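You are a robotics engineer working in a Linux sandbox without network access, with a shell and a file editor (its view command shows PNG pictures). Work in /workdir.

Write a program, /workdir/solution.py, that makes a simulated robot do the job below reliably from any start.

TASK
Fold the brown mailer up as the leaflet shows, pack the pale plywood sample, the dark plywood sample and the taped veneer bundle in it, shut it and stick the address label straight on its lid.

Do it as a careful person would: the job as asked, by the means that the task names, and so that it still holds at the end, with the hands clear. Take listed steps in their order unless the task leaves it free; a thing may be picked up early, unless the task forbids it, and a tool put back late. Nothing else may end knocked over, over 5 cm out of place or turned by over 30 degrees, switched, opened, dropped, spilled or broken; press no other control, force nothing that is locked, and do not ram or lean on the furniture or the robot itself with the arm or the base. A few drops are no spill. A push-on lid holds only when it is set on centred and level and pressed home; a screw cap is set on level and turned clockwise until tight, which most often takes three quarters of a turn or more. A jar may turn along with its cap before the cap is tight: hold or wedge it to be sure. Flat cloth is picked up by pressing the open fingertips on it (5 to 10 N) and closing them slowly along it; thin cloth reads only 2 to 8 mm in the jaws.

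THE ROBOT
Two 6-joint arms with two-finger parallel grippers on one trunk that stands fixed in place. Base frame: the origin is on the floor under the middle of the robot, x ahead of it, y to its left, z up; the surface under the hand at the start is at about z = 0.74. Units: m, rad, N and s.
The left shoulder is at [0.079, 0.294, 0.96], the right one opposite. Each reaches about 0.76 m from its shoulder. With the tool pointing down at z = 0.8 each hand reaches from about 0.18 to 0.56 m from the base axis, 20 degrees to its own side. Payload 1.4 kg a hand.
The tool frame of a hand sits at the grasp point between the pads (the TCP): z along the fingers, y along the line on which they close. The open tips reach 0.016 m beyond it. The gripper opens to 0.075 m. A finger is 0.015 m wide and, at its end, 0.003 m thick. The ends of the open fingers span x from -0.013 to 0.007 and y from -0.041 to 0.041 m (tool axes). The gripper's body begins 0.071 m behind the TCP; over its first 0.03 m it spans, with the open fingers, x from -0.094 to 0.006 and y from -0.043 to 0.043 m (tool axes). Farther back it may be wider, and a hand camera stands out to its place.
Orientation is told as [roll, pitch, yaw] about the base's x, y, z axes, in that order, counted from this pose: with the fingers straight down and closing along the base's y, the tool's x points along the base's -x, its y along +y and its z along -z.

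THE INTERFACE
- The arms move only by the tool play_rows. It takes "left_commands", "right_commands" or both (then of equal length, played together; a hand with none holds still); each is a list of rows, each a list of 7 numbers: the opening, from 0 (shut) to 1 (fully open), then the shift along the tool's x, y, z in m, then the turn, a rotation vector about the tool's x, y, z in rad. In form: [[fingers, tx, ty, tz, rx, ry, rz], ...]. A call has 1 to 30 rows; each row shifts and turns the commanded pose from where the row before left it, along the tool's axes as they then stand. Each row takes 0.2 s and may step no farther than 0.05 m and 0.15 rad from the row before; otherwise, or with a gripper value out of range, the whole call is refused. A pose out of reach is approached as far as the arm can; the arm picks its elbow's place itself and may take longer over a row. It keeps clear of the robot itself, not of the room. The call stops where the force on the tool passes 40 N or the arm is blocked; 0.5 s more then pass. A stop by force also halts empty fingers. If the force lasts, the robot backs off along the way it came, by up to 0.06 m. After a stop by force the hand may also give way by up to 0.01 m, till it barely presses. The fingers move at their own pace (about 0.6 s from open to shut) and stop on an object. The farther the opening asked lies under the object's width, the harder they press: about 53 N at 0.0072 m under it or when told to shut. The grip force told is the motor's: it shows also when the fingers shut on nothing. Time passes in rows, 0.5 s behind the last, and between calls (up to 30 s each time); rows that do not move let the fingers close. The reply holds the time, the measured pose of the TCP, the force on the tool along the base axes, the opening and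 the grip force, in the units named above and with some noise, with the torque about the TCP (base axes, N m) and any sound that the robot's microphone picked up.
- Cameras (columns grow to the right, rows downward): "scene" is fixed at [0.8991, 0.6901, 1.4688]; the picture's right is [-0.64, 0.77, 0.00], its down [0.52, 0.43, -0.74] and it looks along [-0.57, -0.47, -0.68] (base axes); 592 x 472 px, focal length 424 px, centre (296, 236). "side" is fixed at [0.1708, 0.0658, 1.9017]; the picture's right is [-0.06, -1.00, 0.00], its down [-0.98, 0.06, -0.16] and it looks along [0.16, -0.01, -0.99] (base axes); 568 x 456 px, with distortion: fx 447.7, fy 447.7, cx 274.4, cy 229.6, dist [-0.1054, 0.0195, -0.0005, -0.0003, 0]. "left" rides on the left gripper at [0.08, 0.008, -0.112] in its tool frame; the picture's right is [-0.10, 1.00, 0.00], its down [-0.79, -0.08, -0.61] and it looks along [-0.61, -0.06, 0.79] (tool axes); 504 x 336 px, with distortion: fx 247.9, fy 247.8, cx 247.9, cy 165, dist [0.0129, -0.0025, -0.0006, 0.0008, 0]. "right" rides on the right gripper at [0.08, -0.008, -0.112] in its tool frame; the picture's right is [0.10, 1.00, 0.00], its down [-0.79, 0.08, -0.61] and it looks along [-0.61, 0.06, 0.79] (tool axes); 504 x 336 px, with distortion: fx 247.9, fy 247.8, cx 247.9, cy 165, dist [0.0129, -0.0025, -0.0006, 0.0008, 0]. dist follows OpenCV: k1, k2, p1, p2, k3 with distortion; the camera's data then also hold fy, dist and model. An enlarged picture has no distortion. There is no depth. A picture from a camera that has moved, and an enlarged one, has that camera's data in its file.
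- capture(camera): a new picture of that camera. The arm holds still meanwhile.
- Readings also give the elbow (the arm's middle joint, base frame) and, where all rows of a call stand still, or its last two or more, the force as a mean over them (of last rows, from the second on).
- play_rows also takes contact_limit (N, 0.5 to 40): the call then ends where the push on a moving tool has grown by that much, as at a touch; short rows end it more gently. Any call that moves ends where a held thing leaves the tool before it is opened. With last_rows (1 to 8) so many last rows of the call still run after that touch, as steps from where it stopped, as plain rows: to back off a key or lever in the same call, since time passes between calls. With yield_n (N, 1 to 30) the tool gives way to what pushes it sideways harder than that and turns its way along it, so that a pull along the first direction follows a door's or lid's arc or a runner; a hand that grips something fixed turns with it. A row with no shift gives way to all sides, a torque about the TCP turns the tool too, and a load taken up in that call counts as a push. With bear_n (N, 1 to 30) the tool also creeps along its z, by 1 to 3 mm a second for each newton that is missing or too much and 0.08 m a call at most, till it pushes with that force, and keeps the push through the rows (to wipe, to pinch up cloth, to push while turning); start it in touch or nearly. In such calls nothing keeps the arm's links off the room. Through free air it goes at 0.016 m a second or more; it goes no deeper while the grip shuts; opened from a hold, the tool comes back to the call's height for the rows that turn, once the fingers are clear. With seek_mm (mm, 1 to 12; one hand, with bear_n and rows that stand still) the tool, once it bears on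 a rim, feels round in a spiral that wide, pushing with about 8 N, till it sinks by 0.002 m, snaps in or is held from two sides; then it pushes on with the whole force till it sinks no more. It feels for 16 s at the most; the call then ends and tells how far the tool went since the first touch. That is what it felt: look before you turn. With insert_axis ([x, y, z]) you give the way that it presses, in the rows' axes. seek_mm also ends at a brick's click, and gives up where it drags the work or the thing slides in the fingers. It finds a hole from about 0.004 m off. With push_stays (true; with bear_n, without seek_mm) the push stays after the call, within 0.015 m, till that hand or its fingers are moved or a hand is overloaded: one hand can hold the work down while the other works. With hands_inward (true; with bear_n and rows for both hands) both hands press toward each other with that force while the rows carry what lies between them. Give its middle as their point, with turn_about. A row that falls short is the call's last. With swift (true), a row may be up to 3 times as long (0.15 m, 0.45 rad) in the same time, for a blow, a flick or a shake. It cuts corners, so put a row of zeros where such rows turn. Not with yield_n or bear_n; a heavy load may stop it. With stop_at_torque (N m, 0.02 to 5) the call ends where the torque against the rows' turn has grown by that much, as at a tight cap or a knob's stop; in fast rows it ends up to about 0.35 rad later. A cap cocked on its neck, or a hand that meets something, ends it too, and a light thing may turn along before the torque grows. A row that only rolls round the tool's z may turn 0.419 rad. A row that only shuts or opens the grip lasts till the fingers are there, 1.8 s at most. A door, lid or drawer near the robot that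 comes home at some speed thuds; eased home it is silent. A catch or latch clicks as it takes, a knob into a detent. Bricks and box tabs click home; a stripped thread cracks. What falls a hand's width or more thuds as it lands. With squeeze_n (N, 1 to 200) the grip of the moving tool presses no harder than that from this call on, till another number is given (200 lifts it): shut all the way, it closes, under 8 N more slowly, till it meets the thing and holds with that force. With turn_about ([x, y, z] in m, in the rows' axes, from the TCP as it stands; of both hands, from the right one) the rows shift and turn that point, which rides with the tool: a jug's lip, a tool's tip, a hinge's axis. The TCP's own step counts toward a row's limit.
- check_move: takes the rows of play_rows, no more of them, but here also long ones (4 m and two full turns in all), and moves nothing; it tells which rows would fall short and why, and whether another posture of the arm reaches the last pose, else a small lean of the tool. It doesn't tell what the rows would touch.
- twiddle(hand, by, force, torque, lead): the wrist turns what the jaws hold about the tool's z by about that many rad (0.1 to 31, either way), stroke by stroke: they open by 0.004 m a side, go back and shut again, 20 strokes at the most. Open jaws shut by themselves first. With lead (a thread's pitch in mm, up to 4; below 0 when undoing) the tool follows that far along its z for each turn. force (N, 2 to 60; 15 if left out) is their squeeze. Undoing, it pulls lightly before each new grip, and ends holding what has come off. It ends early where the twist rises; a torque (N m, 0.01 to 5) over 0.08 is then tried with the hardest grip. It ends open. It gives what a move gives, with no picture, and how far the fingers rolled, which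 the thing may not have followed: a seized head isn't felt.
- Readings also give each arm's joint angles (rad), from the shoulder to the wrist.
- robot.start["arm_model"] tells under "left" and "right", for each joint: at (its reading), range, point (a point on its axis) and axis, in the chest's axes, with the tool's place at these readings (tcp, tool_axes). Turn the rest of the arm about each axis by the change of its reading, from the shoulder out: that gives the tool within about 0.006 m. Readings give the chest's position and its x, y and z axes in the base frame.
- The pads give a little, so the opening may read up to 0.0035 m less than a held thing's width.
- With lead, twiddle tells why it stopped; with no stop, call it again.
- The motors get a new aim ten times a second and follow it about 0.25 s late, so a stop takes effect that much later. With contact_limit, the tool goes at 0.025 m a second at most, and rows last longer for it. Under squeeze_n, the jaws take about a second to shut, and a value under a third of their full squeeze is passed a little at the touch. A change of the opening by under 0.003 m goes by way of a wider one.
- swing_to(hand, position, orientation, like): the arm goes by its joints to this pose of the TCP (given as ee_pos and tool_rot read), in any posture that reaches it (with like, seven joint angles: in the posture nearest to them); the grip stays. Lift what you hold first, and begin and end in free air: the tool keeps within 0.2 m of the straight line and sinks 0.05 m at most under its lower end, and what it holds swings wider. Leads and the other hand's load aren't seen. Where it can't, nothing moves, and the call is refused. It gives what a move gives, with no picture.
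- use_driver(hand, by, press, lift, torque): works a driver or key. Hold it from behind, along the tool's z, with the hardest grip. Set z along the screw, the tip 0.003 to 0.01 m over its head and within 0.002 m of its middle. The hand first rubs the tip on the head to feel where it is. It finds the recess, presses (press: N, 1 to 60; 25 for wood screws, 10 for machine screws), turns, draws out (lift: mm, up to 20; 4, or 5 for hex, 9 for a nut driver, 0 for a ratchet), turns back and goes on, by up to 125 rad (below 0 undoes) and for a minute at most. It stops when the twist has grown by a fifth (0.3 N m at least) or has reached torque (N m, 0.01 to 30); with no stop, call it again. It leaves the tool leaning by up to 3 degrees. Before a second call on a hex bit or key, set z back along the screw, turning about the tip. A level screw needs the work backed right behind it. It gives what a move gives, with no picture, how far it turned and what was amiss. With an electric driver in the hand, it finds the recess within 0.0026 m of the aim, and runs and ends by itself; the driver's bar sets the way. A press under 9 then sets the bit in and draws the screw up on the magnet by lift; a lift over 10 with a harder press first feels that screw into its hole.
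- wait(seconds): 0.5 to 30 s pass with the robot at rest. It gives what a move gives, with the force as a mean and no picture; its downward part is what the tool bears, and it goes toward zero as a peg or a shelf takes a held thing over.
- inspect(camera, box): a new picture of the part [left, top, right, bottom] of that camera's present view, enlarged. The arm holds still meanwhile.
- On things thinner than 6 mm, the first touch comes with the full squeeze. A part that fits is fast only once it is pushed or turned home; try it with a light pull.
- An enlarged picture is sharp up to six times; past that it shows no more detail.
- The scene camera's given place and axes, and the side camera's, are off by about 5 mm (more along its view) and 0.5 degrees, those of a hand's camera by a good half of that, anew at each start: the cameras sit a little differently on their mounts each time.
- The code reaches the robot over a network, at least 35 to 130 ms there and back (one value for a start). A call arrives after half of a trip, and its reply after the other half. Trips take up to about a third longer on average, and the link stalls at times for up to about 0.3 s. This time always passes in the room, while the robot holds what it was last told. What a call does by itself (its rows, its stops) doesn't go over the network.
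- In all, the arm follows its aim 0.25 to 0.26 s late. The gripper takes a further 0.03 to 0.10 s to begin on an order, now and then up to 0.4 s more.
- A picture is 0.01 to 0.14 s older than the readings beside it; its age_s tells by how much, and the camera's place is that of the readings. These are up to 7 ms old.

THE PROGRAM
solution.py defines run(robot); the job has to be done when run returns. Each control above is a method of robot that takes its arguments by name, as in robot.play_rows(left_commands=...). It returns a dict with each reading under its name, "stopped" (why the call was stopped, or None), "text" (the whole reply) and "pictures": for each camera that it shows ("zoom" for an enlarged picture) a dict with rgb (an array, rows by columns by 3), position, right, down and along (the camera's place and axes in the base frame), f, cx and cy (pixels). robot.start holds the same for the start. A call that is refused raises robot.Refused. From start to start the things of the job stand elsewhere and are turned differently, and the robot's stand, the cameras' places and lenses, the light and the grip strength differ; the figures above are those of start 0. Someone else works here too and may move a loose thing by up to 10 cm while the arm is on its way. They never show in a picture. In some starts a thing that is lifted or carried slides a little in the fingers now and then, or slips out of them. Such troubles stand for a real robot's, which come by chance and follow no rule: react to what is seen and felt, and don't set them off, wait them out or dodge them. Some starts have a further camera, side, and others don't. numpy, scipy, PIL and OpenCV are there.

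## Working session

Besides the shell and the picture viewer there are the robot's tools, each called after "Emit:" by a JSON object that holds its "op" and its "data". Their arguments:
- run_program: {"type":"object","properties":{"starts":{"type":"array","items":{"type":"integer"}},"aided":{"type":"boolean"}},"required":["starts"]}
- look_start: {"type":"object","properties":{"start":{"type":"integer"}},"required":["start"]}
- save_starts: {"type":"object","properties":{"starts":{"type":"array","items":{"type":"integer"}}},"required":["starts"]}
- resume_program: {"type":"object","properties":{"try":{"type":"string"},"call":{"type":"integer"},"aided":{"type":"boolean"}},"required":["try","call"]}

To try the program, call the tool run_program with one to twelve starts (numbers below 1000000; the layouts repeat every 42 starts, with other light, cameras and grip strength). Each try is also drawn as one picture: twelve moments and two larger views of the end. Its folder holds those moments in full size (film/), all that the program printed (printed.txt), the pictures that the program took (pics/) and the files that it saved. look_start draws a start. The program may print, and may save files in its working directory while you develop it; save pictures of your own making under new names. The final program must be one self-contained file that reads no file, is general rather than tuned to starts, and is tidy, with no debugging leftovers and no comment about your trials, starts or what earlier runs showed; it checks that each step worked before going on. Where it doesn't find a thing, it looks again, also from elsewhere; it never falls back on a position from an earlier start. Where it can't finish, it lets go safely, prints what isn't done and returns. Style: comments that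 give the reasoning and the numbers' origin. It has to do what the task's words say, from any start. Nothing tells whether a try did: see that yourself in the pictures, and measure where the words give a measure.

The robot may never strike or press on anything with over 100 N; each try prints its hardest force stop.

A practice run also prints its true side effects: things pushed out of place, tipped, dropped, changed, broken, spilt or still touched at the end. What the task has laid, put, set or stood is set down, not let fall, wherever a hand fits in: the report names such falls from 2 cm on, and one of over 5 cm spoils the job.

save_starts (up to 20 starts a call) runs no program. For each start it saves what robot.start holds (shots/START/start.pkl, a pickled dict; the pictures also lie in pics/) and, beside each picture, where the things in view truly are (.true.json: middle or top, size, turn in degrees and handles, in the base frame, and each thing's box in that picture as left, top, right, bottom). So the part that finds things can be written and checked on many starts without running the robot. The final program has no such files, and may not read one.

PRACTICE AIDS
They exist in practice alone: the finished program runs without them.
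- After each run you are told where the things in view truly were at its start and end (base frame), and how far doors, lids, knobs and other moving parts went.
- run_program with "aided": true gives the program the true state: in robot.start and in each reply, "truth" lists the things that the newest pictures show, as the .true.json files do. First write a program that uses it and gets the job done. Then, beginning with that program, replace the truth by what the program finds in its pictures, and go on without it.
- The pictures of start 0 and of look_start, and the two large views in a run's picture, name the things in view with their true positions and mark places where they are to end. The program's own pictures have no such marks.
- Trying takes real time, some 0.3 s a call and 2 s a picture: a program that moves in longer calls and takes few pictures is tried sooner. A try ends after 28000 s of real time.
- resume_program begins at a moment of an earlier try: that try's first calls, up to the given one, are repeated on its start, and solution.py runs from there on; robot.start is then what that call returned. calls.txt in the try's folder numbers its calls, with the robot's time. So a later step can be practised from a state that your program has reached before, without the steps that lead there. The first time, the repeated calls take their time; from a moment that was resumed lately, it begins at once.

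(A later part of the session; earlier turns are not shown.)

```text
truly, at the start (base frame, m): brown mailer middle [0.464, 0.131, 0.741], turned 142.0 degrees; pale plywood sample middle [0.321, 0.402, 0.749], turned -47.0 degrees; brown mailer inside top [0.462, 0.128, 0.743], turned 142.0 degrees; dark plywood sample middle [0.572, 0.336, 0.749], turned -5.0 degrees; taped veneer bundle middle [0.361, -0.33, 0.749], turned 126.0 degrees; address label middle [0.457, -0.356, 0.815], turned -89.0 degrees; brown mailer right outer wall middle [0.358, 0.215, 0.741], turned to 0.0 degrees (shut 90.0, open 0.0); brown mailer tuck flap middle [0.296, -0.083, 0.741], turned to -0.0 degrees (shut 90.0, open 0.0); brown mailer right wall top middle [0.331, 0.236, 0.741], turned to 0.0 degrees (shut 90.0, open 0.0); brown mailer lid middle [0.35, -0.014, 0.741], turned to -0.0 degrees (shut 90.0, open 0.0); brown mailer right inner wall middle [0.304, 0.258, 0.741], turned to 0.0 degrees (shut 90.0, open 0.0); brown mailer right front ear middle [0.421, 0.282, 0.741], turned to -0.0 degrees (shut 90.0, open 0.0); brown mailer right back ear middle [0.308, 0.138, 0.741], turned to 0.0 degrees (shut 90.0, open 0.0); brown mailer left lid wing middle [0.441, -0.086, 0.741], turned to 0.0 degrees (shut 90.0, open 0.0); brown mailer front wall middle [0.522, 0.204, 0.741], turned to 0.0 degrees (shut 90.0, open 0.0); brown mailer back wall middle [0.407, 0.058, 0.741], turned to -0.0 degrees (shut 90.0, open 0.0)
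truly, at the end (base frame, m): brown mailer middle [0.417, 0.042, 0.741], turned -101.0 degrees; pale plywood sample middle [0.428, 0.07, 0.752], turned -11.0 degrees; brown mailer inside top [0.421, 0.041, 0.743], turned -101.0 degrees; dark plywood sample middle [0.421, 0.041, 0.77], turned -11.0 degrees; taped veneer bundle middle [0.413, 0.01, 0.752], turned 169.0 degrees; address label middle [0.424, 0.02, 0.804], turned -103.0 degrees; brown mailer left wall top middle [0.437, 0.14, 0.805], turned to 81.0 degrees (shut 90.0, open 0.0); brown mailer left front ear middle [0.402, 0.147, 0.773], turned to 89.5 degrees (shut 90.0, open 0.0); brown mailer right wall top middle [0.397, -0.056, 0.805], turned to 79.2 degrees (shut 90.0, open 0.0); brown mailer left outer wall middle [0.437, 0.144, 0.773], turned to 89.6 degrees (shut 90.0, open 0.0); brown mailer left inner wall middle [0.436, 0.137, 0.775], turned to 98.2 degrees (shut 90.0, open 0.0); brown mailer left lid wing middle [0.442, 0.126, 0.779], turned to 101.9 degrees (shut 90.0, open 0.0); brown mailer front wall middle [0.356, 0.055, 0.773], turned to 88.0 degrees (shut 90.0, open 0.0); brown mailer right front ear middle [0.363, -0.049, 0.773], turned to 89.5 degrees (shut 90.0, open 0.0); brown mailer tuck flap middle [0.363, 0.053, 0.772], turned to 80.2 degrees (shut 90.0, open 0.0); label feeder middle [0.495, -0.355, 0.777], turned -89.0 degrees
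truly, parts that move: brown mailer right outer wall turns from 90 (shut) to 0 (open) degrees: 0 at the start, -0.1 to 90.4 on the way, 89.6 at the end; brown mailer tuck flap turns from 90 (shut) to 0 (open) degrees: -0 at the start, -0.5 to 115.1 on the way, 80.2 at the end; brown mailer right wall top turns from 90 (shut) to 0 (open) degrees: 0 at the start, 0 to 88.4 on the way, 79.2 at the end; brown mailer lid turns from 90 (shut) to 0 (open) degrees: -0 at the start, -9.1 to 98.6 on the way, 98.5 at the end; brown mailer right inner wall turns from 90 (shut) to 0 (open) degrees: 0 at the start, 0 to 107.9 on the way, 100 at the end; brown mailer right front ear turns from 90 (shut) to 0 (open) degrees: -0 at the start, -37.3 to 147.2 on the way, 89.5 at the end; brown mailer right back ear turns from 90 (shut) to 0 (open) degrees: 0 at the start, 0 to 146.4 on the way, 89.6 at the end; brown mailer left lid wing turns from 90 (shut) to 0 (open) degrees: 0 at the start, 0 to 170.6 on the way, 101.9 at the end
Done: the mailer is packed and shut, and its label is straight to 2 degrees.

start 391: the program ran to its end; ended at 1285 s after 771 calls; force stops 0; side effects: none; picture: runs/077_start391/film.png
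truly, at the start (base frame, m): brown mailer middle [0.28, -0.018, 0.741], turned -83.0 degrees; pale plywood sample middle [0.406, 0.333, 0.749], turned -50.0 degrees; brown mailer inside top [0.284, -0.017, 0.743], turned -83.0 degrees; dark plywood sample middle [0.543, 0.229, 0.749], turned 99.0 degrees; taped veneer bundle middle [0.294, -0.392, 0.749], turned -75.0 degrees; address label middle [0.451, -0.303, 0.815], turned -112.0 degrees; brown mailer left back ear middle [0.356, 0.12, 0.741], turned to 0.0 degrees (shut 90.0, open 0.0); brown mailer left outer wall middle [0.264, 0.116, 0.741], turned to 0.0 degrees (shut 90.0, open 0.0); brown mailer left wall top middle [0.26, 0.151, 0.741], turned to 0.0 degrees (shut 90.0, open 0.0); brown mailer back wall middle [0.373, -0.007, 0.741], turned to -0.0 degrees (shut 90.0, open 0.0); brown mailer left inner wall middle [0.256, 0.185, 0.741], turned to 0.0 degrees (shut 90.0, open 0.0); brown mailer right outer wall middle [0.296, -0.152, 0.741], turned to 0.0 degrees (shut 90.0, open 0.0); brown mailer right wall top middle [0.3, -0.186, 0.741], turned to 0.0 degrees (shut 90.0, open 0.0); brown mailer left lid wing middle [0.451, 0.119, 0.741], turned to 0.0 degrees (shut 90.0, open 0.0); brown mailer right inner wall middle [0.304, -0.22, 0.741], turned to 0.0 degrees (shut 90.0, open 0.0); brown mailer left front ear middle [0.174, 0.098, 0.741], turned to -0.0 degrees (shut 90.0, open 0.0)
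truly, at the end (base frame, m): brown mailer middle [0.437, 0.003, 0.741], turned -73.0 degrees; pale plywood sample middle [0.261, 0.514, 0.749], turned 1.0 degrees; brown mailer inside top [0.441, 0.005, 0.743], turned -73.0 degrees; dark plywood sample middle [0.332, 0.595, 0.749], turned 121.0 degrees; taped veneer bundle middle [0.45, -0.03, 0.752], turned 19.0 degrees; address label middle [0.451, -0.303, 0.815], turned -112.0 degrees; brown mailer left lid wing middle [0.474, 0.136, 0.865], turned to 0.2 degrees (shut 90.0, open 0.0); brown mailer left wall top middle [0.407, 0.099, 0.805], turned to 81.1 degrees (shut 90.0, open 0.0); label feeder middle [0.486, -0.317, 0.777], turned -112.0 degrees; brown mailer left outer wall middle [0.406, 0.102, 0.773], turned to 89.6 degrees (shut 90.0, open 0.0); brown mailer right wall top middle [0.467, -0.092, 0.805], turned to 79.1 degrees (shut 90.0, open 0.0); brown mailer right front ear middle [0.433, -0.103, 0.773], turned to 89.5 degrees (shut 90.0, open 0.0); brown mailer left inner wall middle [0.408, 0.095, 0.775], turned to 98.1 degrees (shut 90.0, open 0.0); brown mailer left back ear middle [0.443, 0.11, 0.775], turned to 89.6 degrees (shut 90.0, open 0.0); brown mailer tuck flap middle [0.518, 0.028, 0.951], turned to 0.1 degrees (shut 90.0, open 0.0); brown mailer right lid wing middle [0.543, -0.085, 0.865], turned to 0.1 degrees (shut 90.0, open 0.0)
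truly, parts that move: brown mailer left back ear turns from 90 (shut) to 0 (open) degrees: 0 at the start, -0.1 to 149.1 on the way, 89.6 at the end; brown mailer left outer wall turns from 90 (shut) to 0 (open) degrees: 0 at the start, -1.3 to 90.4 on the way, 89.6 at the end; brown mailer left wall top turns from 90 (shut) to 0 (open) degrees: 0 at the start, -0.2 to 98.7 on the way, 81.1 at the end; brown mailer back wall turns from 90 (shut) to 0 (open) degrees: -0 at the start, -0.3 to 88.1 on the way, 83.7 at the end; brown mailer left inner wall turns from 90 (shut) to 0 (open) degrees: 0 at the start, -0.1 to 107.6 on the way, 98.1 at the end; brown mailer right outer wall turns from 90 (shut) to 0 (open) degrees: 0 at the start, -1.4 to 90.4 on the way, 89.6 at the end; brown mailer right wall top turns from 90 (shut) to 0 (open) degrees: 0 at the start, 0 to 89.3 on the way, 79.1 at the end; brown mailer left lid wing turns from 90 (shut) to 0 (open) degrees: 0 at the start, 0 to 0.3 on the way, 0.2 at the end
Trying again: the second sample is not between the jaws.
Trying again: the second sample could not be picked up.
Trying again: the second sample could not be picked up.
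Trying again: the second sample could not be picked up.
Trying again: the second sample could not be picked up.
Trying again: the second sample could not be picked up.
Trying again: the second sample could not be picked up.
Giving up: the attempts to pack the samples don't succeed.
Not done: pack the samples, fold the wings, fold the tuck flap, shut the lid, stick the label on.
```

```bash
cd /workdir; cmp solution.py runs/077_start391/solution.py && echo same; grep -nE "open\(|pickle|truth|_log\(" solution.py | head
```

```text
same
```

View /workdir/runs/077_start391/film.png

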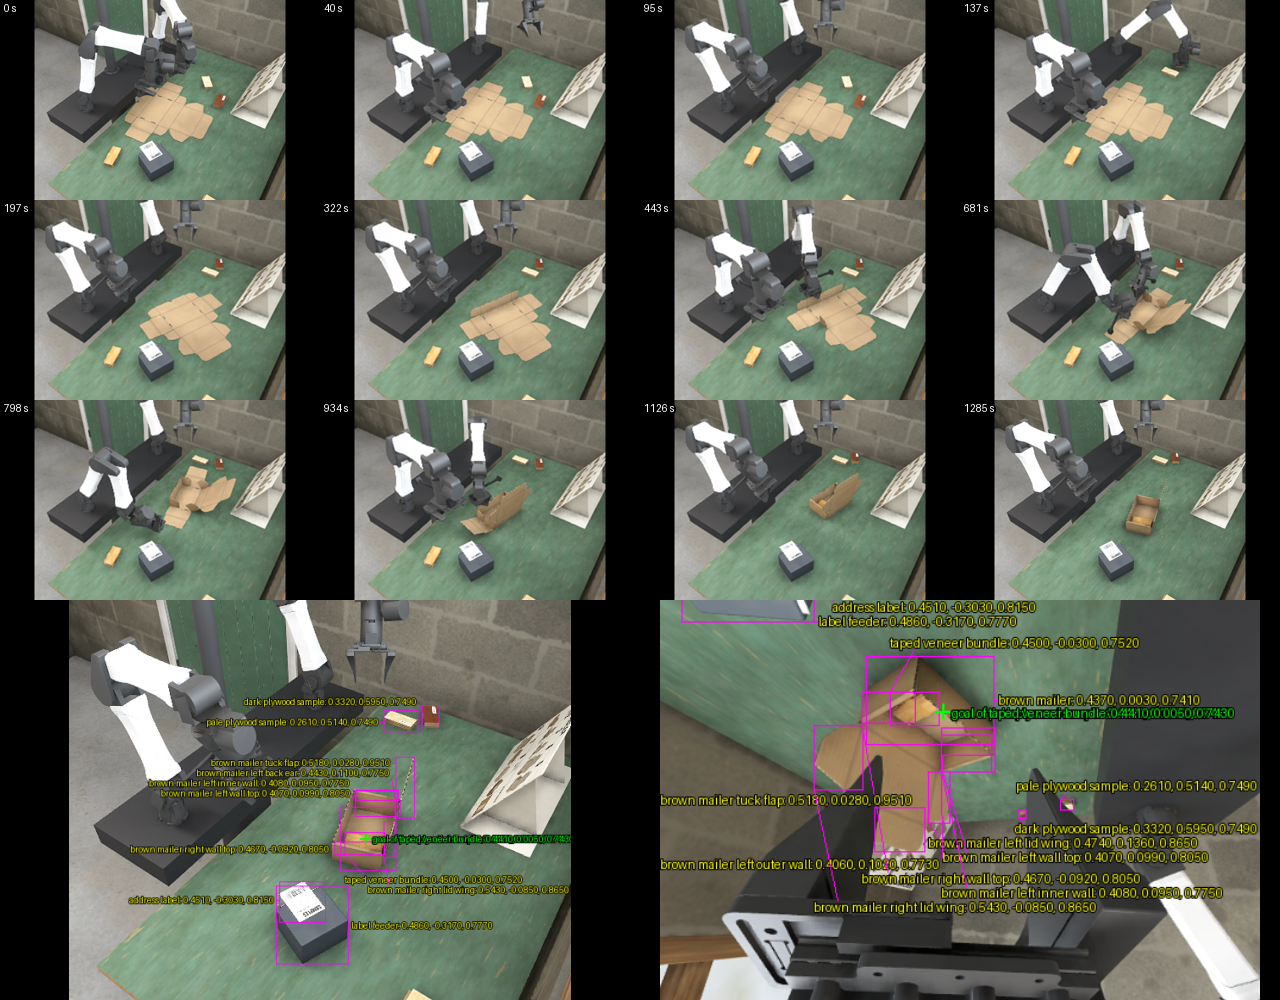

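View /workdir/runs/077_start385/film.png

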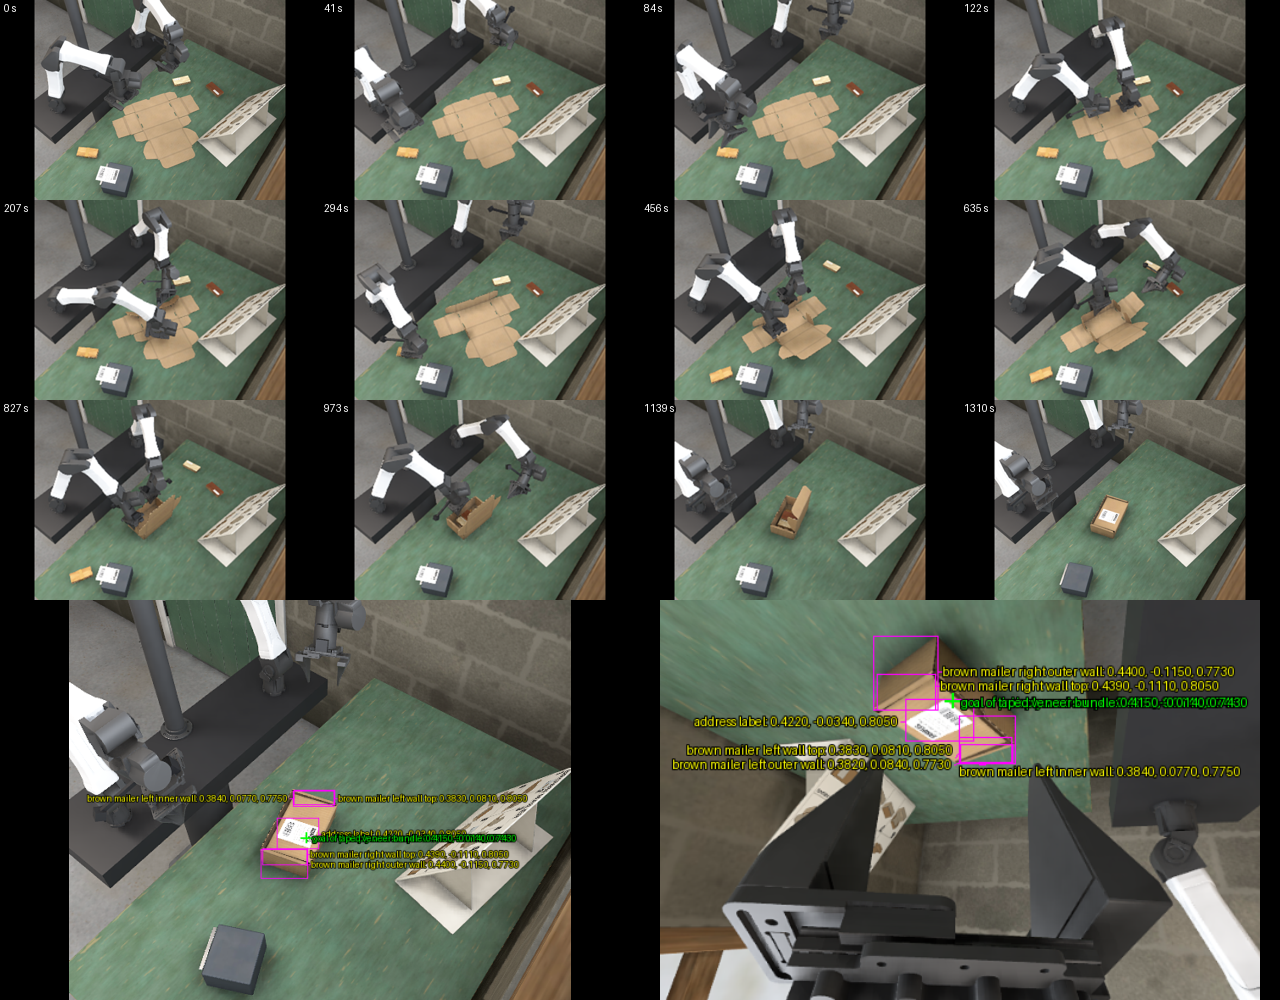

